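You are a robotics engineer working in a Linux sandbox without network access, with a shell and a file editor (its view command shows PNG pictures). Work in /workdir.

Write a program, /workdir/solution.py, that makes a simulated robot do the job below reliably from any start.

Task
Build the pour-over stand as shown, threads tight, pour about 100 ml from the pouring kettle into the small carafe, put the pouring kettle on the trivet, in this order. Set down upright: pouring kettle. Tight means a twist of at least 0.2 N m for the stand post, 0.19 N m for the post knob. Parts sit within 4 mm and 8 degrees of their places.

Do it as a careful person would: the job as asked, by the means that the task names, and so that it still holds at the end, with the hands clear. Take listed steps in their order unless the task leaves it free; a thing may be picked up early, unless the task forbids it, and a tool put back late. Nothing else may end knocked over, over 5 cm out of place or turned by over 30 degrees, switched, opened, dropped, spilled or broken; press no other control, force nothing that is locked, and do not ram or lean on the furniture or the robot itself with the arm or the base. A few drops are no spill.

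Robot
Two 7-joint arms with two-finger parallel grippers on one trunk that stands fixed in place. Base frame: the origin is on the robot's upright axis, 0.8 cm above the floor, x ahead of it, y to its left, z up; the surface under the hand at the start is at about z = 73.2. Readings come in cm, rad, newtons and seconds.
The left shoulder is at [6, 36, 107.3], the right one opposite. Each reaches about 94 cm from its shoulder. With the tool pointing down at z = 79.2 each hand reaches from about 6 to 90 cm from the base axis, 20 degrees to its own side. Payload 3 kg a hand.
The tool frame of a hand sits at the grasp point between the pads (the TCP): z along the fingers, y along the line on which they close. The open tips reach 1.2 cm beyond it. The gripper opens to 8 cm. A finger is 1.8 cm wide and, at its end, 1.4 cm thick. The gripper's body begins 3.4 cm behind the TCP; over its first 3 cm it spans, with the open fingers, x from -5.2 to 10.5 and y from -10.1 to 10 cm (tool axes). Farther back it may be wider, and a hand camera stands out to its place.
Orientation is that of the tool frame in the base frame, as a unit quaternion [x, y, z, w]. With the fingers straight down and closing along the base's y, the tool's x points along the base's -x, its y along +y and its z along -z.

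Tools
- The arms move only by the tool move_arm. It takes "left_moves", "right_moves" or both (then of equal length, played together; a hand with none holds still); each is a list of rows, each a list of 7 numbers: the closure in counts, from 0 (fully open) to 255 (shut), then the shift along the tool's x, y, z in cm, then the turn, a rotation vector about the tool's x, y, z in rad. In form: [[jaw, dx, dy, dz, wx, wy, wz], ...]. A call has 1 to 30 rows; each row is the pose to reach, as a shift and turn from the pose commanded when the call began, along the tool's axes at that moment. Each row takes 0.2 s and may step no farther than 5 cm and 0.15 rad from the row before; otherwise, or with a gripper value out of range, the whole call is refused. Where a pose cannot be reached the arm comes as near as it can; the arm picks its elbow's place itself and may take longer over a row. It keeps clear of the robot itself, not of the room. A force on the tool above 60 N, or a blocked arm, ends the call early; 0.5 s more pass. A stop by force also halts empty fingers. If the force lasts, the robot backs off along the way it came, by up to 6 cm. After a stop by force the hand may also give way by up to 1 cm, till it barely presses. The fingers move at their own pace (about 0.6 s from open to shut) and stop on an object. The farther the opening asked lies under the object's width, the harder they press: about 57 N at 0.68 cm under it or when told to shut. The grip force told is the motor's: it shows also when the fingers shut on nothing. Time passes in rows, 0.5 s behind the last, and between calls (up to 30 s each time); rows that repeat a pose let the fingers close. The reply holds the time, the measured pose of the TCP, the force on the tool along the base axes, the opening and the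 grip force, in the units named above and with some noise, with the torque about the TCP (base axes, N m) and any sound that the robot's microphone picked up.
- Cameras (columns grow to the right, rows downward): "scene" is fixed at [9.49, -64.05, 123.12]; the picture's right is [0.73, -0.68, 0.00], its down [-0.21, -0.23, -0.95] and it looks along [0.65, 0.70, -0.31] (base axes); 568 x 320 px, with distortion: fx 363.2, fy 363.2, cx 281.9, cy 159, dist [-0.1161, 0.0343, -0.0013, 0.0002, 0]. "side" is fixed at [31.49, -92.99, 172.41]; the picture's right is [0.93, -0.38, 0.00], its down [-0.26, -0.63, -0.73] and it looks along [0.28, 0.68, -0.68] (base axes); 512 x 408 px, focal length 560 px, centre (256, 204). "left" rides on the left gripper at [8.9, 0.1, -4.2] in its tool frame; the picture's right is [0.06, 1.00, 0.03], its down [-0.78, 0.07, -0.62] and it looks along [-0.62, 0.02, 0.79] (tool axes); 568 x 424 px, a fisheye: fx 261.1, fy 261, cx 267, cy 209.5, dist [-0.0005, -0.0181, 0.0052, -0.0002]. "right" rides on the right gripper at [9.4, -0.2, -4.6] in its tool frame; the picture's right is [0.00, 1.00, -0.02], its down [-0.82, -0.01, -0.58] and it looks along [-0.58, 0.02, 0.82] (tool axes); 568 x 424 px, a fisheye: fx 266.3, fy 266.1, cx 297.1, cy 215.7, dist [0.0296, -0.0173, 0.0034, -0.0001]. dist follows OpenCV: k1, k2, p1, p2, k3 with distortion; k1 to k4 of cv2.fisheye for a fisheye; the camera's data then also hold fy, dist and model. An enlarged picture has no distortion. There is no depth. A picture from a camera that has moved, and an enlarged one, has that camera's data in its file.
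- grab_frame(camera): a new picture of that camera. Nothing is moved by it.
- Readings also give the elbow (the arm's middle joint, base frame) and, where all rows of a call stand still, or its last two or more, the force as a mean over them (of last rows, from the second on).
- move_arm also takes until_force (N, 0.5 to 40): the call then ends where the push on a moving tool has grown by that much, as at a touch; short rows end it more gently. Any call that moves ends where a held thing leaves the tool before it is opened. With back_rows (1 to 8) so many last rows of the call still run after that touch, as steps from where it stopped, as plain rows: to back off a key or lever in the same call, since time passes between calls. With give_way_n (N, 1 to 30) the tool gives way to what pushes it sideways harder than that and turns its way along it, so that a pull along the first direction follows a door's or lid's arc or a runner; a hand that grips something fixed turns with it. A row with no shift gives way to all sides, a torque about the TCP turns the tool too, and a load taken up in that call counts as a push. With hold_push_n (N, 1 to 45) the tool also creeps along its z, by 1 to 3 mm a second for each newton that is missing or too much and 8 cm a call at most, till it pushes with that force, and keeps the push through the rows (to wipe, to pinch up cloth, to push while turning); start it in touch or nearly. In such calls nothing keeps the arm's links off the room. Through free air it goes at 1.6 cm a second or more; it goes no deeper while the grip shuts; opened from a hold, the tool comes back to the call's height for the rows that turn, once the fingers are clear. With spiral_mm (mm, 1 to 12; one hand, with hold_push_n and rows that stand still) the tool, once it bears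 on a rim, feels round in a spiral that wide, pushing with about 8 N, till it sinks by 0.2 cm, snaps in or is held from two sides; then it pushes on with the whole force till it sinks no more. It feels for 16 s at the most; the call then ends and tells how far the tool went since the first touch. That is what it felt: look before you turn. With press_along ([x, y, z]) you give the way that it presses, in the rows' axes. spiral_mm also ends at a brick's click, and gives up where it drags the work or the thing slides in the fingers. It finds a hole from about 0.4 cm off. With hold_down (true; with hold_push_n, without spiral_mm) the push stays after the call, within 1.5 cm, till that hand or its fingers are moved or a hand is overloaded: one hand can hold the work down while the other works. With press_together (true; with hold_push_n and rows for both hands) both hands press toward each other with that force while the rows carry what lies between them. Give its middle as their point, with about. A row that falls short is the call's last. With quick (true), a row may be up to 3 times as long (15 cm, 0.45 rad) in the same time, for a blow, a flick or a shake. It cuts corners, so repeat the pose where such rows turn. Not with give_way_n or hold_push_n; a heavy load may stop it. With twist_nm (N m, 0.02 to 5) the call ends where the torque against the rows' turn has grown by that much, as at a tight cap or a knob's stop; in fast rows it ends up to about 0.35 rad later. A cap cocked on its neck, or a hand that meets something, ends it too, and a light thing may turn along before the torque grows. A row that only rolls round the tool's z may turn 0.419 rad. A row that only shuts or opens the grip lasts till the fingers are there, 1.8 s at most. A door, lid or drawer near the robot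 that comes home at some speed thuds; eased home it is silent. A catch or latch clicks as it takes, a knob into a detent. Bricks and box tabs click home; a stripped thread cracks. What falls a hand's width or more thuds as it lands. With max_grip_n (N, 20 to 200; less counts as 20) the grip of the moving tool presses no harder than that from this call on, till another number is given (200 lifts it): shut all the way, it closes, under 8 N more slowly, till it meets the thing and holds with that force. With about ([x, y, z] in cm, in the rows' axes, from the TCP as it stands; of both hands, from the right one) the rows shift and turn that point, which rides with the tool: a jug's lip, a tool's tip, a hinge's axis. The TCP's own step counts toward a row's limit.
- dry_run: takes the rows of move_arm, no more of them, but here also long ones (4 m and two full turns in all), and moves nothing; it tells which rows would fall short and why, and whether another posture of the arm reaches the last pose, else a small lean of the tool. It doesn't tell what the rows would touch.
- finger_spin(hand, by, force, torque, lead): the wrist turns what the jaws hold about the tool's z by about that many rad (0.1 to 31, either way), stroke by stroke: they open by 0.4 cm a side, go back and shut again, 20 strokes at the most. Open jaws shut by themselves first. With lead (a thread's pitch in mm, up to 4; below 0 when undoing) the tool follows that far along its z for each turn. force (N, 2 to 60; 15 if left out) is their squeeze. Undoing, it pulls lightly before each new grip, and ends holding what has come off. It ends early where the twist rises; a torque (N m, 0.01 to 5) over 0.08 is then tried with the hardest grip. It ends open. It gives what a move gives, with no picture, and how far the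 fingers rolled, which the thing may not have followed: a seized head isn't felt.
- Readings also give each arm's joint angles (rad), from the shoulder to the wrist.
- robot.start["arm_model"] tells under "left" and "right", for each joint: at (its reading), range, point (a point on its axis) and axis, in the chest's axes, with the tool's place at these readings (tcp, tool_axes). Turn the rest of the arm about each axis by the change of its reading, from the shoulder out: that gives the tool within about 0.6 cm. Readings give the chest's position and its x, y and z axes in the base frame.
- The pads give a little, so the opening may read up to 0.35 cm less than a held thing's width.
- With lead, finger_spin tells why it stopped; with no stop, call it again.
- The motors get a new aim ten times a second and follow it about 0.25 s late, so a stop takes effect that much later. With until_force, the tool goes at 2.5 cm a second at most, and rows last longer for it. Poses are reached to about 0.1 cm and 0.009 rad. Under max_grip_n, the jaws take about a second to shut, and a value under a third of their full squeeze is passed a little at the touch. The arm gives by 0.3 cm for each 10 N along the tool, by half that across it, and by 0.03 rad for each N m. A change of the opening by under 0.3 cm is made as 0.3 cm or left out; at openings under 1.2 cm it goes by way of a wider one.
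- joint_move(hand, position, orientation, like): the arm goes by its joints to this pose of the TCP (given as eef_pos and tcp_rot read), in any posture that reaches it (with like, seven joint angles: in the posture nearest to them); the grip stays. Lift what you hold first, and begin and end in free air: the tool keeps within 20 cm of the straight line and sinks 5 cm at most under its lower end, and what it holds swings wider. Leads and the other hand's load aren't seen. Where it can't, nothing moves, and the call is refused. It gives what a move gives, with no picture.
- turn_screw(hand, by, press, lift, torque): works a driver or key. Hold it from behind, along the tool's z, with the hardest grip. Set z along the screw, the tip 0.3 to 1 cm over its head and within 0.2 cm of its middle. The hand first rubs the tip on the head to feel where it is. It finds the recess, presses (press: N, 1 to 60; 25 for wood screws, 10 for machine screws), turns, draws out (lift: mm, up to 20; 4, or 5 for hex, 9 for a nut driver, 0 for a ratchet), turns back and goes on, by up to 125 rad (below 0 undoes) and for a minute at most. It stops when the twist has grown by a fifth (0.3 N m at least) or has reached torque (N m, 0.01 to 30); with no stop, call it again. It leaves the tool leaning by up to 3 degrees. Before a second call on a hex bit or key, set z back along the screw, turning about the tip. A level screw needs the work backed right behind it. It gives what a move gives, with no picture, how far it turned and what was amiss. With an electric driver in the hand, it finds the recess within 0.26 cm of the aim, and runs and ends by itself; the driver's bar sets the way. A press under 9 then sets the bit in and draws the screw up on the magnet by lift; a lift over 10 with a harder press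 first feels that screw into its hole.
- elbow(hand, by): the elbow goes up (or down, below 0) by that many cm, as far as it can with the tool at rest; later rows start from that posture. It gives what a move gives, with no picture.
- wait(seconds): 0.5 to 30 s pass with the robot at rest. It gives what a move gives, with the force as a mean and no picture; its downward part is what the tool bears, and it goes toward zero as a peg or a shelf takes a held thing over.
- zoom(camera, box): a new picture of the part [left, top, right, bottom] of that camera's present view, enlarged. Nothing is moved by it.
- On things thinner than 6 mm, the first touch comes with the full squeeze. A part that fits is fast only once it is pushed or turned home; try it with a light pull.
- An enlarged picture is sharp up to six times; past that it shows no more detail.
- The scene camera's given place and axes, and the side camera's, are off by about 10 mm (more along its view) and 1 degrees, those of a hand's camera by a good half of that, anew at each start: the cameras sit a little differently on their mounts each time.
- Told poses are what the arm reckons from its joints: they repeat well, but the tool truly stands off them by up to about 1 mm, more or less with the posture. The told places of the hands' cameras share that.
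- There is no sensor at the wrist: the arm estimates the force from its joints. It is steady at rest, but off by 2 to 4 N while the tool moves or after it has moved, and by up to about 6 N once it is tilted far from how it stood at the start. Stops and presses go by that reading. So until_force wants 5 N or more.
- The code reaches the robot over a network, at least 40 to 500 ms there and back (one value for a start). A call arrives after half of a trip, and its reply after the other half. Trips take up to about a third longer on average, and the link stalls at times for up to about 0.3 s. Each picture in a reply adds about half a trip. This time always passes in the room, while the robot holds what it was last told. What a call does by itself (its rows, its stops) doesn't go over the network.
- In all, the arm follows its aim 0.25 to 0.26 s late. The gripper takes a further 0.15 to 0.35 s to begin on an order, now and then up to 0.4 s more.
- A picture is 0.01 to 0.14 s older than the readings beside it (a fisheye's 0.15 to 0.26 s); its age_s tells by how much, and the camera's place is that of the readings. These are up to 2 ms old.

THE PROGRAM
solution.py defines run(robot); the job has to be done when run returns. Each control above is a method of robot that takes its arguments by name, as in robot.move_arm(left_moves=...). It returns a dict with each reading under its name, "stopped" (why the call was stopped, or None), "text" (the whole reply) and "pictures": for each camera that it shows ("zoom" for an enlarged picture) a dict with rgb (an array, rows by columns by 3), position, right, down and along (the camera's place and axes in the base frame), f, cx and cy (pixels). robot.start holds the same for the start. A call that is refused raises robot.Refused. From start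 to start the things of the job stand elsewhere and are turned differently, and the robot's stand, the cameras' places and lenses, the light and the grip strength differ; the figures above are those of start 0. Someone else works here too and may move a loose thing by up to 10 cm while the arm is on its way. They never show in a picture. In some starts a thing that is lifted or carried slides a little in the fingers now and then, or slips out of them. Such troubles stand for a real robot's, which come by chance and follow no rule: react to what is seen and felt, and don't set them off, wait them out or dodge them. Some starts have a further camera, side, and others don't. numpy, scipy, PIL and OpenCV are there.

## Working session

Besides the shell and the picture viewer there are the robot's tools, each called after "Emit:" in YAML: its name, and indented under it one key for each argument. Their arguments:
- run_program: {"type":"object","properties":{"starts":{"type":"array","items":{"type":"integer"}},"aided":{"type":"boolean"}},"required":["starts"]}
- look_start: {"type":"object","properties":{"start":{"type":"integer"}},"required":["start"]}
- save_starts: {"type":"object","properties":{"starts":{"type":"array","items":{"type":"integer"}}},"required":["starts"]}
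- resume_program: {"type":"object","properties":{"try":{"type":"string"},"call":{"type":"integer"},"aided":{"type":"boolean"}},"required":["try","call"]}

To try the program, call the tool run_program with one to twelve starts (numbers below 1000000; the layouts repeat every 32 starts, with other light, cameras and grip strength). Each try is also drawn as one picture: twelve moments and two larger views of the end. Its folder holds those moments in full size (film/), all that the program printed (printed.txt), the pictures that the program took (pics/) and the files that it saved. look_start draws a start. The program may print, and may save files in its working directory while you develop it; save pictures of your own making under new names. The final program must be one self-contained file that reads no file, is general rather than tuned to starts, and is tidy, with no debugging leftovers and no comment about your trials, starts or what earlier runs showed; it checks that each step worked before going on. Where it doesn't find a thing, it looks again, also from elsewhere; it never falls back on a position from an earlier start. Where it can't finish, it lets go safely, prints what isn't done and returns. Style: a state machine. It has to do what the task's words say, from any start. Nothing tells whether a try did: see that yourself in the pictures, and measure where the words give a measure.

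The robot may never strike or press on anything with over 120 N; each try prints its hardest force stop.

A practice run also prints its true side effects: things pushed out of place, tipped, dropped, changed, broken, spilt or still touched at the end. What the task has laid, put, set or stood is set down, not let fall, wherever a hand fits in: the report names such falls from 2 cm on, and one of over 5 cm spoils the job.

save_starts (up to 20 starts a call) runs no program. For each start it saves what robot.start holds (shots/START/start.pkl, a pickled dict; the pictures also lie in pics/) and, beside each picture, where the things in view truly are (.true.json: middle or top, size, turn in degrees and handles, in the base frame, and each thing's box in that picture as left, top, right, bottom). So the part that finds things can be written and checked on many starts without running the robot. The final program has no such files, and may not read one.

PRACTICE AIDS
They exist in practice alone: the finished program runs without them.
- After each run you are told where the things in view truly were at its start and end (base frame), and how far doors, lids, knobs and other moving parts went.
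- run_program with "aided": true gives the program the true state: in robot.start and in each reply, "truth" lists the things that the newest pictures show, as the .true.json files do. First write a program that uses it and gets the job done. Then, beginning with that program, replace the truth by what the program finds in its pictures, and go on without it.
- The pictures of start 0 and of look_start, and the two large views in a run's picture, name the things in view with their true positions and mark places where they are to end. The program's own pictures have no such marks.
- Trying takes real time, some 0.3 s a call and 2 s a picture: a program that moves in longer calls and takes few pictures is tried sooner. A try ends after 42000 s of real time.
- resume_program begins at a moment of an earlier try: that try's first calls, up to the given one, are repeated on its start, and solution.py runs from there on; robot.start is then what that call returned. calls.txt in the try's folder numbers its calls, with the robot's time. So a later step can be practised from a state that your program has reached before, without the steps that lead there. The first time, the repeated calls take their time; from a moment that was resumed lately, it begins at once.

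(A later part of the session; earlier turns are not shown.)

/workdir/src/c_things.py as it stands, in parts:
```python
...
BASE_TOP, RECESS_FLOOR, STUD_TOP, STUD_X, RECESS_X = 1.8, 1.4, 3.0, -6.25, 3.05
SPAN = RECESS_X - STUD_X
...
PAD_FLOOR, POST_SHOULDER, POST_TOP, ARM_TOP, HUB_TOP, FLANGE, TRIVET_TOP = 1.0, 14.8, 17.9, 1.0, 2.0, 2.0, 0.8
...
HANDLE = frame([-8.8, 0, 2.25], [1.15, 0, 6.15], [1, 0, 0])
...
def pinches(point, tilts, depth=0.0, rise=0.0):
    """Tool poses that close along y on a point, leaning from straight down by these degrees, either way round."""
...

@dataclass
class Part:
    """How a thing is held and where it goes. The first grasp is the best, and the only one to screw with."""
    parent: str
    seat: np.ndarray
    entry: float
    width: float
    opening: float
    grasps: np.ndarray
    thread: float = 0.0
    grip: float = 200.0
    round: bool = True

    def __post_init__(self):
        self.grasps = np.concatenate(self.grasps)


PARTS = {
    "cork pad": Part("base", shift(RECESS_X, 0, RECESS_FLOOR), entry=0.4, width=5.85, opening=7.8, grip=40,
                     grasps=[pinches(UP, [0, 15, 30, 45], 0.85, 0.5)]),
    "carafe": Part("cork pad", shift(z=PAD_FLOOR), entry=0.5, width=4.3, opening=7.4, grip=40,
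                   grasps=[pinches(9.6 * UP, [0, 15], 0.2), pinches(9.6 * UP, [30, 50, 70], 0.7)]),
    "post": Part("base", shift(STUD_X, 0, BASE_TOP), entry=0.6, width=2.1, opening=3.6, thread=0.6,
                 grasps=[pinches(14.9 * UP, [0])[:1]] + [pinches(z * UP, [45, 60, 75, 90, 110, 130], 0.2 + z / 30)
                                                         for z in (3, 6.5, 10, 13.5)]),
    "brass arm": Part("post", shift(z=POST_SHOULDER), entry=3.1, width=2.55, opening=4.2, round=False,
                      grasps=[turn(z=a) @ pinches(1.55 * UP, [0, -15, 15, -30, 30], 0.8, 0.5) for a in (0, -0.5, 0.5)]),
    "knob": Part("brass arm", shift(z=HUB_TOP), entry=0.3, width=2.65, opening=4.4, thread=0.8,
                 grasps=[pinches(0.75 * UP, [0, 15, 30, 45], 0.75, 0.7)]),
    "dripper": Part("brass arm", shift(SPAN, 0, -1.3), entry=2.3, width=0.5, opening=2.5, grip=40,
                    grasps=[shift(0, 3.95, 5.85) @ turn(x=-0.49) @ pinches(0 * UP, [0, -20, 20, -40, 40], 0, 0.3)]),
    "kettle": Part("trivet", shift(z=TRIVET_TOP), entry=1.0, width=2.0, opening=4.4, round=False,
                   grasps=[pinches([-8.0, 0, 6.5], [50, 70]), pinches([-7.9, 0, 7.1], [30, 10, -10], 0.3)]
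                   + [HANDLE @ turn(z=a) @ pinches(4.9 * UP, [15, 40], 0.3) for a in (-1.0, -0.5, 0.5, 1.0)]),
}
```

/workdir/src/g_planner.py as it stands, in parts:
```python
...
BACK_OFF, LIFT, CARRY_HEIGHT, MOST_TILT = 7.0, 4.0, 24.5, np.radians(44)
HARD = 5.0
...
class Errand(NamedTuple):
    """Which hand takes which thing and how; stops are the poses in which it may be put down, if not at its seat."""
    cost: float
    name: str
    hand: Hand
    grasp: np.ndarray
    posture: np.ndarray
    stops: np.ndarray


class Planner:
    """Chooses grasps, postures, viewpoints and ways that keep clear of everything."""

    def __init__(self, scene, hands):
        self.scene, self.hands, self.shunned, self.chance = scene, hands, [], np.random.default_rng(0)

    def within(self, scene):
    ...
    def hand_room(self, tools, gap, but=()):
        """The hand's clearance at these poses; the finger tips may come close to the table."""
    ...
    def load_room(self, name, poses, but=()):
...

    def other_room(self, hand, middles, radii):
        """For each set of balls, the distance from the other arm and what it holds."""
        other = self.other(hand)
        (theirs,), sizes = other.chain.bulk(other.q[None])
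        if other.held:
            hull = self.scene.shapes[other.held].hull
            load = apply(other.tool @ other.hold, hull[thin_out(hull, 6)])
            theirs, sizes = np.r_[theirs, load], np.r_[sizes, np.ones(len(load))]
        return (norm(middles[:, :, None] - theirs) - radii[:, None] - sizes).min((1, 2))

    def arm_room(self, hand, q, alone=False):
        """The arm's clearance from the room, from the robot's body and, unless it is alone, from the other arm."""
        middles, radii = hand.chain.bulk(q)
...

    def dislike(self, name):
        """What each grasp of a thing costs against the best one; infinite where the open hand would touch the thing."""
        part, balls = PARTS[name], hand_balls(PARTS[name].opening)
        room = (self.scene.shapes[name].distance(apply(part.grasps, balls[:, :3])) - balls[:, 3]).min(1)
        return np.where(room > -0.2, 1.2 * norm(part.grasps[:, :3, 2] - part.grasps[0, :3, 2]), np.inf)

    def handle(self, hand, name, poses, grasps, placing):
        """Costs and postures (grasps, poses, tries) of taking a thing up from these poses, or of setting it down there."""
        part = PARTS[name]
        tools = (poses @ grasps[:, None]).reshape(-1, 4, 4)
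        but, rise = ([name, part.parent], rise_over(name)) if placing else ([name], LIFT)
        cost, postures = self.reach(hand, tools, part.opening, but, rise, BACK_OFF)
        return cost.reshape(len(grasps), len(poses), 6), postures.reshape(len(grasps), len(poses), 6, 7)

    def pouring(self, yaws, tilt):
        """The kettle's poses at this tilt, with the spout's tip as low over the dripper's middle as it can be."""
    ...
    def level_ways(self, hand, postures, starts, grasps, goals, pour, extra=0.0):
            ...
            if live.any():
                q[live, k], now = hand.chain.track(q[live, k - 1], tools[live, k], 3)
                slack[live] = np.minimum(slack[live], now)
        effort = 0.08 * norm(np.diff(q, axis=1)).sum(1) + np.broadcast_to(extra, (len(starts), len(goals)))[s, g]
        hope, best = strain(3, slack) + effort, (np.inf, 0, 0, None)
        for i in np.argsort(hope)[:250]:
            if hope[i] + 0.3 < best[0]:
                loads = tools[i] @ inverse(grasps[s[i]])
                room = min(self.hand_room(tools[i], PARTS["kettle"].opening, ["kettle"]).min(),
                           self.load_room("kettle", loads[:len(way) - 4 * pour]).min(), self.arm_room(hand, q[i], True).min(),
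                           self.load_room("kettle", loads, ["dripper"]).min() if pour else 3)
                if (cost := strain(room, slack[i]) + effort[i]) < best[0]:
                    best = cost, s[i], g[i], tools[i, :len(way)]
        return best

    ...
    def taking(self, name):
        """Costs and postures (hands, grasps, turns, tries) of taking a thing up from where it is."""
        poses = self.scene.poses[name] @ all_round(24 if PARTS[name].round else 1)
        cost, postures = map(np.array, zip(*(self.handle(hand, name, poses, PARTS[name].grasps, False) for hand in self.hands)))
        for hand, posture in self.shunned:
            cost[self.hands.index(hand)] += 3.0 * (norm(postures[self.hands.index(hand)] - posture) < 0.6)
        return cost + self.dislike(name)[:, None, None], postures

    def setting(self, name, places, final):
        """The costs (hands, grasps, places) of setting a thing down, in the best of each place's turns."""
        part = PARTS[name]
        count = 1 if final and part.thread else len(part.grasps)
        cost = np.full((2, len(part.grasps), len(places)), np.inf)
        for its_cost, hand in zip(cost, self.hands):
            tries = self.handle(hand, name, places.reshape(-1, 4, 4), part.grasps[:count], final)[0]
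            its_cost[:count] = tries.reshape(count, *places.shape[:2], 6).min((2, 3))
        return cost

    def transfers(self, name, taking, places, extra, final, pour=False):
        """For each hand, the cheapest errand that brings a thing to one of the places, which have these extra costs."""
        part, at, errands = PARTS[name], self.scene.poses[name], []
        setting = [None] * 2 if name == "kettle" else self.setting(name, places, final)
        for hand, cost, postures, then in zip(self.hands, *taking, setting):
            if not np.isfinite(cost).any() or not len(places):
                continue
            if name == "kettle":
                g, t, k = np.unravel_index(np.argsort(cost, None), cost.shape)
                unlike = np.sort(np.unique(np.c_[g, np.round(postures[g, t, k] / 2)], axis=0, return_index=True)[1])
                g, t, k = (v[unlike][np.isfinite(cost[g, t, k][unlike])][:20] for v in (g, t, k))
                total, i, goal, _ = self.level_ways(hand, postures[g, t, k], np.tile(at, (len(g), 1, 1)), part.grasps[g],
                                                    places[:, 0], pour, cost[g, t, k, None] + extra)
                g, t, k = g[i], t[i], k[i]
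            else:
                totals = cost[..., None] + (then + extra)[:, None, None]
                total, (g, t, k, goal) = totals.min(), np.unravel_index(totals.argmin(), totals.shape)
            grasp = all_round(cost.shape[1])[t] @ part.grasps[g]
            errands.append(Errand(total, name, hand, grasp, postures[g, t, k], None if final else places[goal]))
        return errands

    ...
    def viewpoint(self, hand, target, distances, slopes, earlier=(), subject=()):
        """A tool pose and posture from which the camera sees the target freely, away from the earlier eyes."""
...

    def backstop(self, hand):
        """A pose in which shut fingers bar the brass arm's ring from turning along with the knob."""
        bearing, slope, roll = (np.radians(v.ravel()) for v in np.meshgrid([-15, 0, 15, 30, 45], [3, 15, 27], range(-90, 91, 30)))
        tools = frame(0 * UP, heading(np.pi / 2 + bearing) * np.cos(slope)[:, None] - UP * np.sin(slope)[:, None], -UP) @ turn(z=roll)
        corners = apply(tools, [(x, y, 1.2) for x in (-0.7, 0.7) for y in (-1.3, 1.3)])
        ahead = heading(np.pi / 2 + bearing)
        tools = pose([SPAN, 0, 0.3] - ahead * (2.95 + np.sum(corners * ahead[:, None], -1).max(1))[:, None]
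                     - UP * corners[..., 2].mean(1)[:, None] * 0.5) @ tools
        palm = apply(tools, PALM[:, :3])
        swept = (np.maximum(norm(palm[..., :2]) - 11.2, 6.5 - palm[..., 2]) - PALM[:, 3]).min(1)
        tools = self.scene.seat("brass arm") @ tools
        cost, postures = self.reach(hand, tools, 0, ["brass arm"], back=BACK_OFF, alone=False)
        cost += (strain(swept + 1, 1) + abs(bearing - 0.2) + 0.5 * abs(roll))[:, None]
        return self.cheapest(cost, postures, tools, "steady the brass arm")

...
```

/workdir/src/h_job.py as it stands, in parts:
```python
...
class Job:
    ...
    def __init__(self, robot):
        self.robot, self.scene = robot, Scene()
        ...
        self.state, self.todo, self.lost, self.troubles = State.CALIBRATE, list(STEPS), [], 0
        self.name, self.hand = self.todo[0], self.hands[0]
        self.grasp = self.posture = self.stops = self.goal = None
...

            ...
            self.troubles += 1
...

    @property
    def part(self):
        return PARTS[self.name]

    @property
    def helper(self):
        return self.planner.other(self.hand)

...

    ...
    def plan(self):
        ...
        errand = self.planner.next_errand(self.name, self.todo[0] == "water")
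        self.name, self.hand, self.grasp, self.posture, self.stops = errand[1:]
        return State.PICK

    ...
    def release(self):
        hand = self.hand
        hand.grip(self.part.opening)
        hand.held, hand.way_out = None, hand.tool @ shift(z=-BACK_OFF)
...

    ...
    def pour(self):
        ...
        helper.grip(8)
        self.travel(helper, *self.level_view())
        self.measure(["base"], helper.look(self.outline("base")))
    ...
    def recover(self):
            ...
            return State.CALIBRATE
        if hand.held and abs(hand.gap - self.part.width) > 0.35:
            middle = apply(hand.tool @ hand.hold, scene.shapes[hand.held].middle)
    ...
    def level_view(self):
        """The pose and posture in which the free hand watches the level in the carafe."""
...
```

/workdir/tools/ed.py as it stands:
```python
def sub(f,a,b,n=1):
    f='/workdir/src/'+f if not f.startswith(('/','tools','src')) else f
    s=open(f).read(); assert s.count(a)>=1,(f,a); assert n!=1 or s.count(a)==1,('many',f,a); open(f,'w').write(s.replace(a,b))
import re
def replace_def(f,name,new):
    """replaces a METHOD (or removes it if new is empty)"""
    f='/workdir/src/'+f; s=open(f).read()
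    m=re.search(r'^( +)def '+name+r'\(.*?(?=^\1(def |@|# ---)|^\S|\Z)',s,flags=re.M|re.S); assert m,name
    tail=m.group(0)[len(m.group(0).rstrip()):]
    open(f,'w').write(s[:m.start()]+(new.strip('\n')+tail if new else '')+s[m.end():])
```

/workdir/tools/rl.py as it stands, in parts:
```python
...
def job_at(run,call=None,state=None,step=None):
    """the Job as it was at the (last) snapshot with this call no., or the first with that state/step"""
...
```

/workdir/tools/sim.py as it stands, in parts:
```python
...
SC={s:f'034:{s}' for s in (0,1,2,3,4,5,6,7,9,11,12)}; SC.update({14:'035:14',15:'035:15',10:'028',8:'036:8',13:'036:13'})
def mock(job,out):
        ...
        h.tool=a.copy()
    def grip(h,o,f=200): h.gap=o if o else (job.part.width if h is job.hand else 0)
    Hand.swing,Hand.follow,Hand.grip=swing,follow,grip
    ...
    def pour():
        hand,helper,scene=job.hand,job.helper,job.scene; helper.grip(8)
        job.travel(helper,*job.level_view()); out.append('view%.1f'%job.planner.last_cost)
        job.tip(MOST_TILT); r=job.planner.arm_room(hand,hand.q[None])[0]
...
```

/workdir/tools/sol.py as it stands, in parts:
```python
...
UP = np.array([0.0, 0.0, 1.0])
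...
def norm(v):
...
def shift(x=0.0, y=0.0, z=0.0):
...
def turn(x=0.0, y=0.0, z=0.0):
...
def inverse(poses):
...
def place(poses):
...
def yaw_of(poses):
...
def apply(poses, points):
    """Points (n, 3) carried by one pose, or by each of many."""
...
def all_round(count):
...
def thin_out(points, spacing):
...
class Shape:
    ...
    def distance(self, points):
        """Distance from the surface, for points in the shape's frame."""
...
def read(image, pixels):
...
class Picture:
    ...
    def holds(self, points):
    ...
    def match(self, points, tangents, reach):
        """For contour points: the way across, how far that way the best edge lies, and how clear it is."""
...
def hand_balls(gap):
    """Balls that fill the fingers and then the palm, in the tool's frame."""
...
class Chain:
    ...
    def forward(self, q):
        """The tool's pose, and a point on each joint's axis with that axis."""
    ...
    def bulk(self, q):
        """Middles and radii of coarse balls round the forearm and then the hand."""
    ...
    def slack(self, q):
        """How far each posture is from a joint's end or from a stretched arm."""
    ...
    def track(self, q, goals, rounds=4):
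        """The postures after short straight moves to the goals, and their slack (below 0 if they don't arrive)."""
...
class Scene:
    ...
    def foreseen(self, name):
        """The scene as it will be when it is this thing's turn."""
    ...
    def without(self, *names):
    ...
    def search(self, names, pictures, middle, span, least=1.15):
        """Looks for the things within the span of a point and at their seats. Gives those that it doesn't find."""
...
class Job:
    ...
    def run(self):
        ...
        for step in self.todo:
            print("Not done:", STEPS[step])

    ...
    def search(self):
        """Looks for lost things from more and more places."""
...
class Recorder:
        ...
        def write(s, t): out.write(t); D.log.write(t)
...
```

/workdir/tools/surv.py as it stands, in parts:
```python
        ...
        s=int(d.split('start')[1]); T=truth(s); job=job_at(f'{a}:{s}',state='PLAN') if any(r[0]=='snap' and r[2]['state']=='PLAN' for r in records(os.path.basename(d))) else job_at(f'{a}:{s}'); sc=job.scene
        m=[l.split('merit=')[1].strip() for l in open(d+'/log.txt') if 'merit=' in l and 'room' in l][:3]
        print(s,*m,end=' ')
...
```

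```bash
cd /workdir && PYTHONPATH=tools python - <<'E'
from ed import *
s=open('src/c_things.py').read()
s=s[:s.index('@dataclass')]+'''@dataclass
class Part:
    """Where a thing goes and how it is held: pinches for each width, of which the very first is the best."""
    parent: str
    seat: np.ndarray
    entry: float
    play: float
    holds: dict
    thread: float = 0.0
    grip: float = 200.0
    round: bool = True

    def __post_init__(self):
        self.grasps = np.concatenate([grasps for group in self.holds.values() for grasps in group])
        self.widths = np.repeat(list(self.holds), [sum(map(len, group)) for group in self.holds.values()])
        self.openings = np.minimum(self.widths + self.play, 8)
        self.for_seat = np.arange(len(self.grasps)) < (1 if self.thread else np.sum(self.widths == self.widths[0]))


PARTS = {
    "cork pad": Part("base", shift(RECESS_X, 0, RECESS_FLOOR), entry=0.4, play=1.7, grip=40, holds={
        5.85: [pinches(UP, [0, 15, 30, 45], 0.85, 0.5)]}),
    "carafe": Part("cork pad", shift(z=PAD_FLOOR), entry=0.5, play=3.1, grip=40, holds={
        4.3: [pinches(9.6 * UP, [0, 15], 0.2), pinches(9.6 * UP, [30, 50, 70], 0.7)]}),
    "post": Part("base", shift(STUD_X, 0, BASE_TOP), entry=0.6, play=1.5, thread=0.6, holds={
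        2.1: [pinches(14.9 * UP, [0])[:1]]
        + [pinches(z * UP, [45, 60, 75, 90, 110, 130], 0.2 + z / 30) for z in (3, 6.5, 10, 13.5)]}),
    "brass arm": Part("post", shift(z=POST_SHOULDER), entry=3.1, play=1.65, round=False, holds={
        2.55: [turn(z=a) @ pinches(1.55 * UP, [0, -15, 15, -30, 30], 0.8, 0.5) for a in (0, -0.5, 0.5)]}),
    "knob": Part("brass arm", shift(z=HUB_TOP), entry=0.3, play=1.75, thread=0.8, holds={
        2.65: [pinches(0.75 * UP, [0, 15, 30, 45], 0.75, 0.7)]}),
    "dripper": Part("brass arm", shift(SPAN, 0, -1.3), entry=2.3, play=2.0, grip=40, holds={
        0.5: [shift(0, 3.95, 5.85) @ turn(x=-0.49) @ pinches(0 * UP, [0, -20, 20, -40, 40], 0, 0.3)]}),
    "kettle": Part("trivet", shift(z=TRIVET_TOP), entry=1.0, play=2.4, round=False, holds={
        2.0: [pinches([-8.0, 0, 6.5], [50, 70]), pinches([-7.9, 0, 7.1], [30, 10, -10], 0.3)]
        + [HANDLE @ turn(z=a) @ pinches(4.9 * UP, [15, 40], 0.3) for a in (-1.0, -0.5, 0.5, 1.0)],
        6.85: [turn(z=a) @ pinches(9.0 * UP, [0, -20, 20]) for a in (0, -0.8, 0.8)]}),
}
'''
open('src/c_things.py','w').write(s)
replace_def('g_planner.py','dislike','''
    def dislike(self, name):
        """What each grasp of a thing costs against the best one; infinite where the open hand would touch the thing."""
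        part = PARTS[name]
        balls = np.array([hand_balls(opening) for opening in part.openings])
        room = (self.scene.shapes[name].distance(apply(part.grasps, balls[..., :3])) - balls[..., 3]).min(1)
        return np.where(room > -0.2, 1.2 * norm(part.grasps[:, :3, 2] - part.grasps[0, :3, 2]), np.inf)
''')
sub('g_planner.py','tools, part.opening, but','tools, part.openings.max(), but')
sub('g_planner.py','PARTS["kettle"].opening,','PARTS["kettle"].openings.max(),')
replace_def('g_planner.py','setting','''
    def setting(self, name, places, final):
        """The costs (hands, grasps, places) of setting a thing down, in the best of each place's turns."""
        usable = PARTS[name].for_seat | (not final)
        cost = np.full((2, len(usable), len(places)), np.inf)
        for its_cost, hand in zip(cost, self.hands):
            tries = self.handle(hand, name, places.reshape(-1, 4, 4), PARTS[name].grasps[usable], final)[0]
            its_cost[usable] = tries.reshape(usable.sum(), *places.shape[:2], 6).min((2, 3))
        return cost
''')
sub('g_planner.py','''            if not np.isfinite(cost).any() or not len(places):''','''            cost = np.where((part.for_seat | (not final))[:, None, None], cost, np.inf)
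            if not np.isfinite(cost).any() or not len(places):''')
sub('g_planner.py','hand, grasp, postures[g, t, k], None if final','hand, grasp, part.widths[g], postures[g, t, k], None if final')
sub('g_planner.py','    grasp: np.ndarray\n','    grasp: np.ndarray\n    width: float\n')
sub('h_job.py','self.grasp, self.posture, self.stops = errand','self.grasp, self.width, self.posture, self.stops = errand')
sub('h_job.py','self.name, self.hand = self.todo[0], self.hands[0]','self.name, self.hand, self.width = self.todo[0], self.hands[0], 8.0')
sub('h_job.py','self.part.opening','self.opening',0); sub('h_job.py','part.opening','self.opening',0)
sub('h_job.py','self.part.width','self.width',0); sub('h_job.py','part.width','self.width',0)
sub('h_job.py','''    @property
    def helper''','''    @property
    def opening(self):
        return min(self.width + self.part.play, 8)

    @property
    def helper''')
sub('tools/sim.py','job.part.width','job.width')
replace_def('g_planner.py','other_room','''
    def other_room(self, hand, middles, radii):
        """For each set of balls, the distance from the other arm and what it holds, now and in its coming postures."""
        other = self.other(hand)
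        postures = np.array([other.q, *self.coming])
        theirs, sizes = other.chain.bulk(postures)
        if other.held:
            hull = self.scene.shapes[other.held].hull
            load = apply(other.chain.forward(postures)[0] @ other.hold, hull[thin_out(hull, 6)])
            theirs, sizes = np.concatenate([theirs, load], 1), np.r_[sizes, np.ones(load.shape[1])]
        return np.min([(norm(middles[:, :, None] - balls) - radii[:, None] - sizes).min((1, 2)) for balls in theirs], 0)
''')
sub('g_planner.py','''self.scene, self.hands, self.shunned, self.chance = scene, hands, [], np.random.default_rng(0)''','''self.scene, self.hands, self.coming = scene, hands, coming
        self.shunned, self.chance = [], np.random.default_rng(0)''')
sub('g_planner.py','def __init__(self, scene, hands):','def __init__(self, scene, hands, coming=()):')
replace_def('h_job.py','level_view','')
sub('g_planner.py','''    def backstop(''','''    def level_view(self, hand, yaw):
        """The pose and posture in which a hand watches the carafe while the other one pours."""
        pourer = self.other(hand)
        coming = [pourer.q]
        for tilt in np.linspace(0, MOST_TILT + 0.1, 4)[1:]:
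            coming.append(pourer.chain.track(coming[-1][None], self.pouring([yaw], tilt) @ inverse(pourer.hold))[0][0])
        middle = place(self.scene.poses["carafe"]) + 4 * UP
        return Planner(self.scene, self.hands, coming[2:]).viewpoint(hand, middle, [27, 36], [17, 25], (), self.scene.built[:3])

    def backstop(''')
sub('h_job.py','*self.level_view())','*self.planner.level_view(helper, yaw_of(self.goal)))')
sub('tools/sim.py','job.level_view()','job.planner.level_view(helper,yaw_of(job.goal))')
E
python tools/build.py dev; cd tools; time python sim.py water
cat > /workdir/tmp/t.py <<'E'
import sys; sys.path.insert(0,'/workdir/tools')
from top import *
for s,name,wo in ((3,'post',()),(7,'post',('dripper',)),(6,'post',()),(15,'post',()),(12,'post',()),(2,'cork pad',('carafe',)),(3,'cork pad',()),(14,'brass arm',()),(4,'knob',())):
    job=job_at(SC[s],state='PLAN'); pl=job.planner.within(job.scene.foreseen(name).without(*wo)); c,Q=pl.taking(name); part=PARTS[name]
    for f in np.argsort(c,None)[:1]:
        h,g,t,k=np.unravel_index(f,c.shape); T=pl.scene.poses[name]@all_round(c.shape[2])[t]@part.grasps[g]; H=job.hands[h]
        print(s,name,H.side,'cost %.1f'%c[h,g,t,k],'g',g,place(part.grasps[g]),'z',T[:3,2],'room',pl.hand_room(np.array([T,T@shift(z=-3),shift(z=2)@T]),part.openings[g],[name]),'arm',pl.arm_room(H,Q[h,g,t,k][None],True),'slack',H.chain.slack(Q[h,g,t,k]).round(2))
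E
python /workdir/tmp/t.py
```

```text
1893 lines
0 kett:R2.6 view2.6 | swing 19 cpu 1
1 kett:L3.1 view3.1 | swing 25 cpu 1
2 kett:R2.8 view2.8 | swing 22 cpu 1
3 kett:L3.9 view3.9 | swing 23 cpu 2
4 kett:R2.8 view2.8 | swing 17 cpu 1
5 kett:R2.8 view2.8 | swing 23 cpu 1
6 kett:R3.7 view3.7 | swing 21 cpu 1
7 kett:R3.0 view3.0 | swing 29 cpu 2
8 kett:R2.6 view2.6 | swing 26 cpu 2
9 kett:R3.5 view3.5 | swing 22 cpu 2
10 kett:L2.0 view2.0 | swing 28 cpu 1
11 kett:L2.0 view2.0 | swing 25 cpu 1
12 kett:R2.6 view2.6 | swing 22 cpu 1
13 kett:Rv8.2 kett:R2.3 view2.3 | swing 33 cpu 4
14 kett:R2.2 view2.2 | swing 33 cpu 1
15 kett:R2.7 view2.7 | swing 21 cpu 1
3 post left cost 3.1 g 23 [-0.39  0.    6.36] z [-0.23  0.16 -0.96] room [1.61 2.2  1.61] arm [5.] slack 0.79
7 post left cost 3.0 g 11 [-0.28  0.    2.9 ] z [-0.25  0.15 -0.96] room [1.93 3.03 2.44] arm [5.] slack 0.68
6 post left cost 2.7 g 10 [-0.3  0.   3. ] z [-0.06 -0.03 -1.  ] room [2.15 2.06 2.15] arm [5.] slack 0.97
15 post left cost 2.8 g 10 [-0.3  0.   3. ] z [ 0.01  0.05 -1.  ] room [2.1  2.72 2.58] arm [2.74] slack 0.6
12 post left cost 4.2 g 22 [-0.42  0.    6.5 ] z [ 0.01  0.   -1.  ] room [0.54 0.55 0.54] arm [2.86] slack 0.67
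2 cork pad left cost 3.8 g 4 [-0.    0.    1.85] z [ 0. -0. -1.] room [0.36 1.42 1.15] arm [4.32] slack 0.52
3 cork pad left cost 3.1 g 5 [-0.22  0.    1.95] z [ 0.13  0.22 -0.97] room [0.49 1.23 1.27] arm [2.08] slack 0.83
14 brass arm left cost 3.0 g 29 [-0.35 -0.19  2.49] z [ 0.08 -0.49 -0.87] room [0.62 1.42 0.62] arm [5.] slack 0.81
4 knob left cost 2.1 g 4 [-0.   0.   1.5] z [ 0.  0. -1.] room [0.78 1.62 1.18] arm [4.48] slack 0.4
real	0m14.086s
user	0m25.707s
sys	0m0.163s
```

```bash
cd /workdir && PYTHONPATH=tools python - <<'E'
from ed import *
sub('g_planner.py','''        return cost + self.dislike(name)[:, None, None], postures
''','''        caught = self.load_room(name, shift(z=[2.5, 4, 5.5, 7]) @ poses[0], self.scene.built).min() < 0.3
        return cost + self.dislike(name)[:, None, None] + HARD * caught, postures
''')
E
cat > tools/brief.py <<'E'
"""brief.py RUN [full]: one line of key figures per start, and every trouble"""
import sys,glob,re
for d in sorted(glob.glob(f'/workdir/runs/{sys.argv[1]}_*'),key=lambda d:int(d.split('start')[1])):
    L=open(d+'/log.txt').read().splitlines(); st=''; out=[]; low=[]
    for l in L:
        if re.match(r'[A-Z_]+ \[',l): st=re.sub(r"[\[\]']| cpu.*",'',l); continue
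        if l.startswith(('Trouble','Not done','  File','    REFUSED')) or 'Error' in l: out.append(f'   {st}: {l.strip()[:170]}')
        elif l.startswith('    !') and not re.search('finger_spin|it sank|twist|torque against',l): out.append(f'   {st}: {l.strip()[:170]}')
        elif l.startswith('    armyaw'): low.append('yaw'+l.split()[-1].strip(']') if l.split()[-1]!=']' else 'yaw'+l.split()[-2])
        elif l.startswith('    screw'): low.append(l.split()[-1])
        elif l.startswith('poured'): low.append(l)
        elif l.startswith('    hold'):
            v=[[float(x) for x in re.search(k+r'=\[(.*?)\]',l).group(1).split()] for k in ('by','rot')]
            if max(map(abs,v[0]))>.3 or max(map(abs,v[1]))>3: out.append(f'   {st}: {l.strip()[:150]}')
    print(d.split('start')[1],st,*low); print(*out[:int(sys.argv[2]) if len(sys.argv)>2 else 8],sep='\n',end='\n'*bool(out))
E
python tools/build.py dev; cd tools; python sim.py 4 7 post
```

```text
1894 lines
4 drip:Lv6.6 post:Lv9.3 post:L2.1 bras:L2.8 knob:L3.2 stop3.1 drip:L1.7 kett:R2.8 view2.8 | swing 118 cpu 21
7 drip:Lv6.9 post:Lv19.1 post:Lv11.3 post:L1.9 bras:R2.8 knob:Lv10.3 knob:L2.1 stop2.7 drip:L1.7 kett:R3.0 view3.0 | swing 150 cpu 30
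```

Emit:
run_program:
  starts: [0,2,4,7,9,13]
  aided: true

```text
start 0: the program ran to its end; ended at 1028 s after 433 calls; force stops 0; side effects: none; picture: runs/037_start0/film.png
truly, at the start (base frame, cm): cork pad middle [62.5, 13.9, 73.9], turned -75.0 degrees; small carafe middle [70.0, 16.1, 79.3], turned -132.0 degrees; brass arm middle [59.6, -2.7, 74.2], turned 116.0 degrees; cone dripper middle [81.8, 12.9, 76.7], turned -177.0 degrees; stand post middle [62.6, 27.8, 74.6], turned -170.0 degrees; post knob middle [58.8, 20.1, 74.1], turned -63.0 degrees; pouring kettle middle [76.2, -31.9, 78.3], turned -170.0 degrees; trivet top [71.3, -19.2, 73.9], turned 174.0 degrees
truly, at the end (base frame, cm): cork pad middle [70.9, 8.5, 75.3], turned -53.0 degrees; small carafe middle [70.8, 8.7, 81.8], turned -165.0 degrees; brass arm middle [59.6, -2.7, 74.2], turned 116.0 degrees; cone dripper middle [81.8, 12.9, 76.7], turned -177.0 degrees; stand post middle [67.0, 16.8, 83.9], turned -51.0 degrees; post knob middle [58.8, 20.1, 74.1], turned -63.0 degrees; pouring kettle middle [76.2, -31.9, 78.3], turned -170.0 degrees; trivet top [71.3, -19.2, 73.9], turned 174.0 degrees
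truly, parts that move: sample box inner wall turns from 90 (shut) to 0 (open) degrees: -0 at the start, -0 to -0 on the way, -0 at the end; sample box wall top turns from 90 (shut) to 0 (open) degrees: -0 at the start, -0 to -0 on the way, -0 at the end; sample box front wall turns from 90 (shut) to 0 (open) degrees: -0 at the start, -0 to -0 on the way, -0 at the end; sample box left front ear turns from 90 (shut) to 0 (open) degrees: -0 at the start, -0 to -0 on the way, -0 at the end; sample box right front ear turns from 90 (shut) to 0 (open) degrees: -0 at the start, -0 to -0 on the way, -0 at the end; sample box left side turns from 90 (shut) to 0 (open) degrees: -0 at the start, -0 to -0 on the way, -0 at the end; sample box right side turns from 90 (shut) to 0 (open) degrees: -0 at the start, -0 to -0 on the way, -0 at the end; sample box right back ear turns from 90 (shut) to 0 (open) degrees: 0 at the start, 0 to 0 on the way, 0 at the end
Trouble in SEAT: the carafe did not come to rest in its place
Trouble in SEAT: the carafe did not come to rest in its place
Trouble in SEAT: the carafe did not come to rest in its place
Trouble in SCREW: the base is not where it was
Trouble in SCREW: screwing failed: the grip shut on nothing
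Trouble in PICK: the post has been moved
Trouble in SEAT: the base is not where it was
Trouble in SEARCH: not found: base
Trouble in SEARCH: no free way was found for the right arm
Trouble in SEARCH: not found: base
Trouble in SEARCH: not found: base
Not done: screw the post onto the base
Not done: put the brass arm on the post
Not done: screw the knob onto the post
Not done: set the dripper in the ring
Not done: pour 100 ml into the carafe
Not done: put the kettle on the trivet
poured 0 cpu 93

start 2: the program ran to its end; ended at 174 s after 113 calls; force stops 0; side effects: none; picture: runs/037_start2/film.png
truly, at the start (base frame, cm): cork pad middle [81.1, 22.1, 75.1], turned 99.0 degrees; small carafe middle [71.6, 21.5, 80.6], turned -105.0 degrees; brass arm middle [60.2, 0.7, 75.4], turned -90.0 degrees; cone dripper middle [81.3, 12.2, 78.0], turned 119.0 degrees; stand post middle [61.4, 26.7, 75.7], turned 152.0 degrees; post knob middle [58.4, 12.8, 75.4], turned -38.0 degrees; pouring kettle middle [81.5, -25.2, 79.5], turned 174.0 degrees; trivet top [61.4, -20.0, 75.1], turned -160.0 degrees
truly, at the end (base frame, cm): cork pad middle [71.7, -8.0, 76.5], turned 10.0 degrees; small carafe middle [71.9, -8.2, 83.1], turned -136.0 degrees; brass arm middle [60.2, 0.7, 75.4], turned -90.0 degrees; cone dripper middle [81.3, 12.2, 78.0], turned 119.0 degrees; stand post middle [61.4, 26.7, 75.7], turned 152.0 degrees; post knob middle [58.4, 12.8, 75.4], turned -38.0 degrees; pouring kettle middle [81.5, -25.2, 79.5], turned 174.0 degrees; trivet top [61.4, -20.0, 75.1], turned -160.0 degrees; stand base middle [71.9, -4.9, 75.9], turned -94.0 degrees; trivet middle [61.4, -20.0, 74.8], turned -70.0 degrees; pour-over stand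 leaflet middle [103.7, 2.2, 87.7], turned -87.0 degrees; sample box inner wall middle [67.6, -43.8, 74.6], turned to -0.0 degrees (shut 90.0, open 0.0); sample box wall top middle [67.4, -46.8, 74.6], turned to -0.0 degrees (shut 90.0, open 0.0); sample tin middle [83.7, -46.3, 75.5], turned -96.0 degrees
truly, parts that move: sample box inner wall turns from 90 (shut) to 0 (open) degrees: -0 at the start, -0 to -0 on the way, -0 at the end; sample box wall top turns from 90 (shut) to 0 (open) degrees: -0 at the start, -0 to -0 on the way, -0 at the end; sample box left front ear turns from 90 (shut) to 0 (open) degrees: -0 at the start, -0 to -0 on the way, -0 at the end; sample box front wall turns from 90 (shut) to 0 (open) degrees: -0 at the start, -0 to -0 on the way, -0 at the end; sample box right front ear turns from 90 (shut) to 0 (open) degrees: -0 at the start, -0 to -0 on the way, -0 at the end
Traceback (most recent call last):
  File "solution.py", line 1892, in run
    try: job.run(); print('poured %.0f' % job.poured, 'cpu %.0f' % time.process_time())
         ~~~~~~~^^
  File "solution.py", line 1427, in run
    self.state = self.advance()
                 ~~~~~~~~~~~~^^
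  File "solution.py", line 1884, in traced
    n = job.troubles; s = advance()
                          ~~~~~~~^^
  File "solution.py", line 1433, in advance
    return getattr(self, self.state.name.lower())()
           ~~~~~~~~~~~~~~~~~~~~~~~~~~~~~~~~~~~~~~^^
  File "solution.py", line 1659, in check
    raise Trouble(f"the {name} is not in its place", *[name] * (likeness < 1.1))
                                                      ~~~~~~~^~~~~~~~~~~~~~~~~~
TypeError: can't multiply sequence by non-int of type 'numpy.bool'

start 4: the program ran to its end; ended at 3752 s after 1433 calls; force stops 0; side effects: none; picture: runs/037_start4/film.png
truly, at the start (base frame, cm): cork pad middle [67.6, 12.4, 75.4], turned -108.0 degrees; small carafe middle [70.7, 28.1, 80.9], turned 96.0 degrees; brass arm middle [62.8, -1.0, 75.7], turned -106.0 degrees; cone dripper middle [84.6, 13.8, 78.3], turned -122.0 degrees; stand post middle [75.2, 14.9, 76.1], turned -38.0 degrees; post knob middle [82.7, 25.7, 75.7], turned -4.0 degrees; pouring kettle middle [72.4, -28.9, 79.8], turned -35.0 degrees; trivet top [62.1, -14.9, 75.4], turned -178.0 degrees
truly, at the end (base frame, cm): cork pad middle [75.7, -4.9, 76.8], turned -126.0 degrees; small carafe middle [75.5, -4.8, 83.4], turned 19.0 degrees; brass arm middle [62.8, -1.0, 75.7], turned -106.0 degrees; cone dripper middle [56.7, -29.0, 78.3], turned -122.0 degrees; stand post middle [76.0, 4.3, 85.5], turned 133.0 degrees; post knob middle [82.7, 25.7, 75.7], turned -4.0 degrees; pouring kettle middle [72.4, -28.9, 79.8], turned -35.0 degrees; trivet top [62.1, -14.9, 75.4], turned -178.0 degrees
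truly, parts that move: sample box inner wall turns from 90 (shut) to 0 (open) degrees: -0 at the start, -0 to -0 on the way, -0 at the end; sample box wall top turns from 90 (shut) to 0 (open) degrees: -0 at the start, -0 to -0 on the way, -0 at the end; sample box right front ear turns from 90 (shut) to 0 (open) degrees: -0 at the start, -0 to -0 on the way, -0 at the end; sample box left front ear turns from 90 (shut) to 0 (open) degrees: -0 at the start, -0 to -0 on the way, -0 at the end; sample box front wall turns from 90 (shut) to 0 (open) degrees: -0 at the start, -0 to -0 on the way, -0 at the end; sample box right side turns from 90 (shut) to 0 (open) degrees: -0 at the start, -0 to -0 on the way, -0 at the end
Trouble in SCREW: the post does not get tight
Trouble in SCREW: the post does not get tight
Trouble in SCREW: the post does not get tight
Trouble in PICK: the post is not where it was
Trouble in SCREW: the post does not get tight
Trouble in SCREW: the post does not get tight
Trouble in SCREW: the post does not get tight
Trouble in SCREW: the post does not get tight
Not done: screw the post onto the base
Not done: put the brass arm on the post
Not done: screw the knob onto the post
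Not done: set the dripper in the ring
Not done: pour 100 ml into the carafe
Not done: put the kettle on the trivet
poured 0 cpu 74

start 7: the program ran to its end; ended at 3815 s after 1624 calls; force stops 0; side effects: none; picture: runs/037_start7/film.png
truly, at the start (base frame, cm): cork pad middle [52.7, 18.4, 75.3], turned -60.0 degrees; small carafe middle [59.6, 27.1, 80.8], turned 109.0 degrees; brass arm middle [57.6, 5.7, 75.6], turned -65.0 degrees; cone dripper middle [72.7, 29.4, 78.2], turned -89.0 degrees; stand post middle [69.3, 36.7, 75.9], turned -129.0 degrees; post knob middle [67.1, 18.3, 75.6], turned 158.0 degrees; pouring kettle middle [69.1, -24.8, 79.8], turned 7.0 degrees; trivet top [63.6, -10.5, 75.4], turned -167.0 degrees; trivet middle [63.6, -10.5, 75.0], turned -77.0 degrees
truly, at the end (base frame, cm): cork pad middle [72.7, 2.8, 76.7], turned -96.0 degrees; small carafe middle [72.5, 2.8, 83.3], turned 69.0 degrees; brass arm middle [57.6, 5.7, 75.6], turned -65.0 degrees; cone dripper middle [56.9, 23.8, 78.2], turned 61.0 degrees; stand post middle [68.3, 10.9, 85.4], turned -154.0 degrees; post knob middle [67.1, 18.3, 75.6], turned 158.0 degrees; pouring kettle middle [69.1, -24.8, 79.8], turned 7.0 degrees; trivet top [63.6, -10.5, 75.4], turned -167.0 degrees
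truly, parts that move: sample box inner wall turns from 90 (shut) to 0 (open) degrees: -0 at the start, -0 to -0 on the way, -0 at the end; sample box wall top turns from 90 (shut) to 0 (open) degrees: -0 at the start, -0 to -0 on the way, -0 at the end; sample box front wall turns from 90 (shut) to 0 (open) degrees: -0 at the start, -0 to -0 on the way, -0 at the end; sample box left front ear turns from 90 (shut) to 0 (open) degrees: -0 at the start, -0 to -0 on the way, -0 at the end; sample box right front ear turns from 90 (shut) to 0 (open) degrees: -0 at the start, -0 to -0 on the way, -0 at the end; sample box right side turns from 90 (shut) to 0 (open) degrees: -0 at the start, -0 to -0 on the way, -0 at the end
Trouble in SEARCH: not found: post
Trouble in SCREW: the post does not get tight
Trouble in SCREW: the post does not get tight
Trouble in SCREW: the post does not get tight
Trouble in SCREW: the post does not get tight
Trouble in SCREW: the post does not get tight
Trouble in SCREW: the post does not get tight
Trouble in SCREW: the post does not get tight
Trouble in SCREW: the post does not get tight
Not done: screw the post onto the base
Not done: put the brass arm on the post
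Not done: screw the knob onto the post
Not done: set the dripper in the ring
Not done: pour 100 ml into the carafe
Not done: put the kettle on the trivet
poured 0 cpu 106

start 9: the program ran to its end; ended at 3930 s after 1635 calls; force stops 0; side effects: none; picture: runs/037_start9/film.png
truly, at the start (base frame, cm): cork pad middle [60.9, -3.4, 75.6], turned -94.0 degrees; small carafe middle [71.5, 6.7, 81.1], turned 127.0 degrees; brass arm middle [57.9, -15.1, 75.9], turned -98.0 degrees; cone dripper middle [87.2, -0.7, 78.5], turned 92.0 degrees; stand post middle [67.4, -2.2, 76.4], turned -33.0 degrees; post knob middle [59.4, 9.4, 75.9], turned -79.0 degrees; pouring kettle middle [73.1, -45.7, 80.1], turned 112.0 degrees; trivet top [58.0, -33.1, 75.7], turned -178.0 degrees
truly, at the end (base frame, cm): cork pad middle [71.0, -23.3, 77.0], turned -137.0 degrees; small carafe middle [70.9, -23.2, 83.6], turned 59.0 degrees; brass arm middle [72.8, -19.8, 92.4], turned -127.0 degrees; cone dripper middle [87.2, -0.7, 78.5], turned 92.0 degrees; stand post middle [76.1, -15.5, 85.7], turned -84.0 degrees; post knob middle [76.1, -15.5, 94.4], turned 166.0 degrees; pouring kettle middle [73.1, -45.7, 80.1], turned 112.0 degrees; trivet top [58.0, -33.1, 75.7], turned -178.0 degrees
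truly, parts that move: sample box inner wall turns from 90 (shut) to 0 (open) degrees: -0 at the start, -0 to -0 on the way, -0 at the end; sample box wall top turns from 90 (shut) to 0 (open) degrees: -0 at the start, -0 to -0 on the way, -0 at the end; sample box left front ear turns from 90 (shut) to 0 (open) degrees: -0 at the start, -0 to -0 on the way, -0 at the end; sample box front wall turns from 90 (shut) to 0 (open) degrees: -0 at the start, -0 to -0 on the way, -0 at the end; sample box right front ear turns from 90 (shut) to 0 (open) degrees: -0 at the start, -0 to -0 on the way, -0 at the end; sample box right side turns from 90 (shut) to 0 (open) degrees: -0 at the start, -0 to -0 on the way, -0 at the end
Trouble in SEAT: the carafe did not come to rest in its place
Trouble in SEAT: the carafe did not come to rest in its place
Trouble in SEAT: the carafe did not come to rest in its place
Trouble in SEAT: the carafe did not come to rest in its place
Trouble in SEAT: the carafe did not come to rest in its place
Trouble in SEAT: the carafe did not come to rest in its place
Trouble in SCREW: the post does not get tight
Trouble in SCREW: the base is not where it was
Trouble in PICK: the knob is not where it was
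Trouble in SCREW: the knob does not get tight
Trouble in SCREW: the knob does not get tight
Trouble in SCREW: the knob does not get tight
Trouble in SCREW: the base is not where it was
Trouble in SCREW: the knob does not get tight
Trouble in SCREW: the knob does not get tight
Not done: screw the knob onto the post
Not done: set the dripper in the ring
Not done: pour 100 ml into the carafe
Not done: put the kettle on the trivet
poured 0 cpu 98

start 13: the program ran to its end; ended at 1273 s after 559 calls; force stops 0; side effects: none; picture: runs/037_start13/film.png
truly, at the start (base frame, cm): cork pad middle [78.7, 22.2, 75.4], turned -175.0 degrees; small carafe middle [72.4, 31.1, 80.8], turned -115.0 degrees; brass arm middle [62.3, 2.3, 75.7], turned -68.0 degrees; cone dripper middle [88.9, 13.0, 78.2], turned -4.0 degrees; stand post middle [67.9, 23.9, 76.1], turned 113.0 degrees; post knob middle [92.4, 31.0, 75.6], turned 142.0 degrees; pouring kettle middle [83.1, -28.5, 79.8], turned -12.0 degrees; trivet top [65.1, -14.7, 75.4], turned 172.0 degrees; trivet middle [65.1, -14.7, 75.1], turned -98.0 degrees
truly, at the end (base frame, cm): cork pad middle [76.3, -0.1, 76.8], turned 35.0 degrees; small carafe middle [76.4, -0.2, 83.3], turned 155.0 degrees; brass arm middle [76.4, 3.7, 92.2], turned -89.0 degrees; cone dripper middle [76.4, -0.2, 93.5], turned 26.0 degrees; stand post middle [76.3, 9.0, 85.4], turned -90.0 degrees; post knob middle [76.3, 9.0, 94.1], turned 165.0 degrees; pouring kettle middle [83.1, -28.5, 79.8], turned -12.0 degrees; trivet top [65.1, -14.7, 75.4], turned 172.0 degrees; stand base middle [76.3, 3.0, 76.2], turned -90.0 degrees; trivet middle [65.1, -14.7, 75.1], turned -98.0 degrees; pour-over stand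 leaflet middle [109.9, -2.1, 87.9], turned -80.0 degrees
truly, parts that move: sample box inner wall turns from 90 (shut) to 0 (open) degrees: -0 at the start, -0 to -0 on the way, -0 at the end; sample box wall top turns from 90 (shut) to 0 (open) degrees: -0 at the start, -0 to -0 on the way, -0 at the end; sample box front wall turns from 90 (shut) to 0 (open) degrees: -0 at the start, -0 to -0 on the way, -0 at the end; sample box right front ear turns from 90 (shut) to 0 (open) degrees: -0 at the start, -0 to -0 on the way, -0 at the end
Trouble in SCREW: the post does not get tight
Traceback (most recent call last):
  File "solution.py", line 1892, in run
    try: job.run(); print('poured %.0f' % job.poured, 'cpu %.0f' % time.process_time())
         ~~~~~~~^^
  File "solution.py", line 1427, in run
    self.state = self.advance()
                 ~~~~~~~~~~~~^^
  File "solution.py", line 1884, in traced
    n = job.troubles; s = advance()
                          ~~~~~~~^^
  File "solution.py", line 1433, in advance
    return getattr(self, self.state.name.lower())()
           ~~~~~~~~~~~~~~~~~~~~~~~~~~~~~~~~~~~~~~^^
  File "solution.py", line 1659, in check
    raise Trouble(f"the {name} is not in its place", *[name] * (likeness < 1.1))
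                                                      ~~~~~~~^~~~~~~~~~~~~~~~~~
TypeError: can't multiply sequence by non-int of type 'numpy.bool'
```

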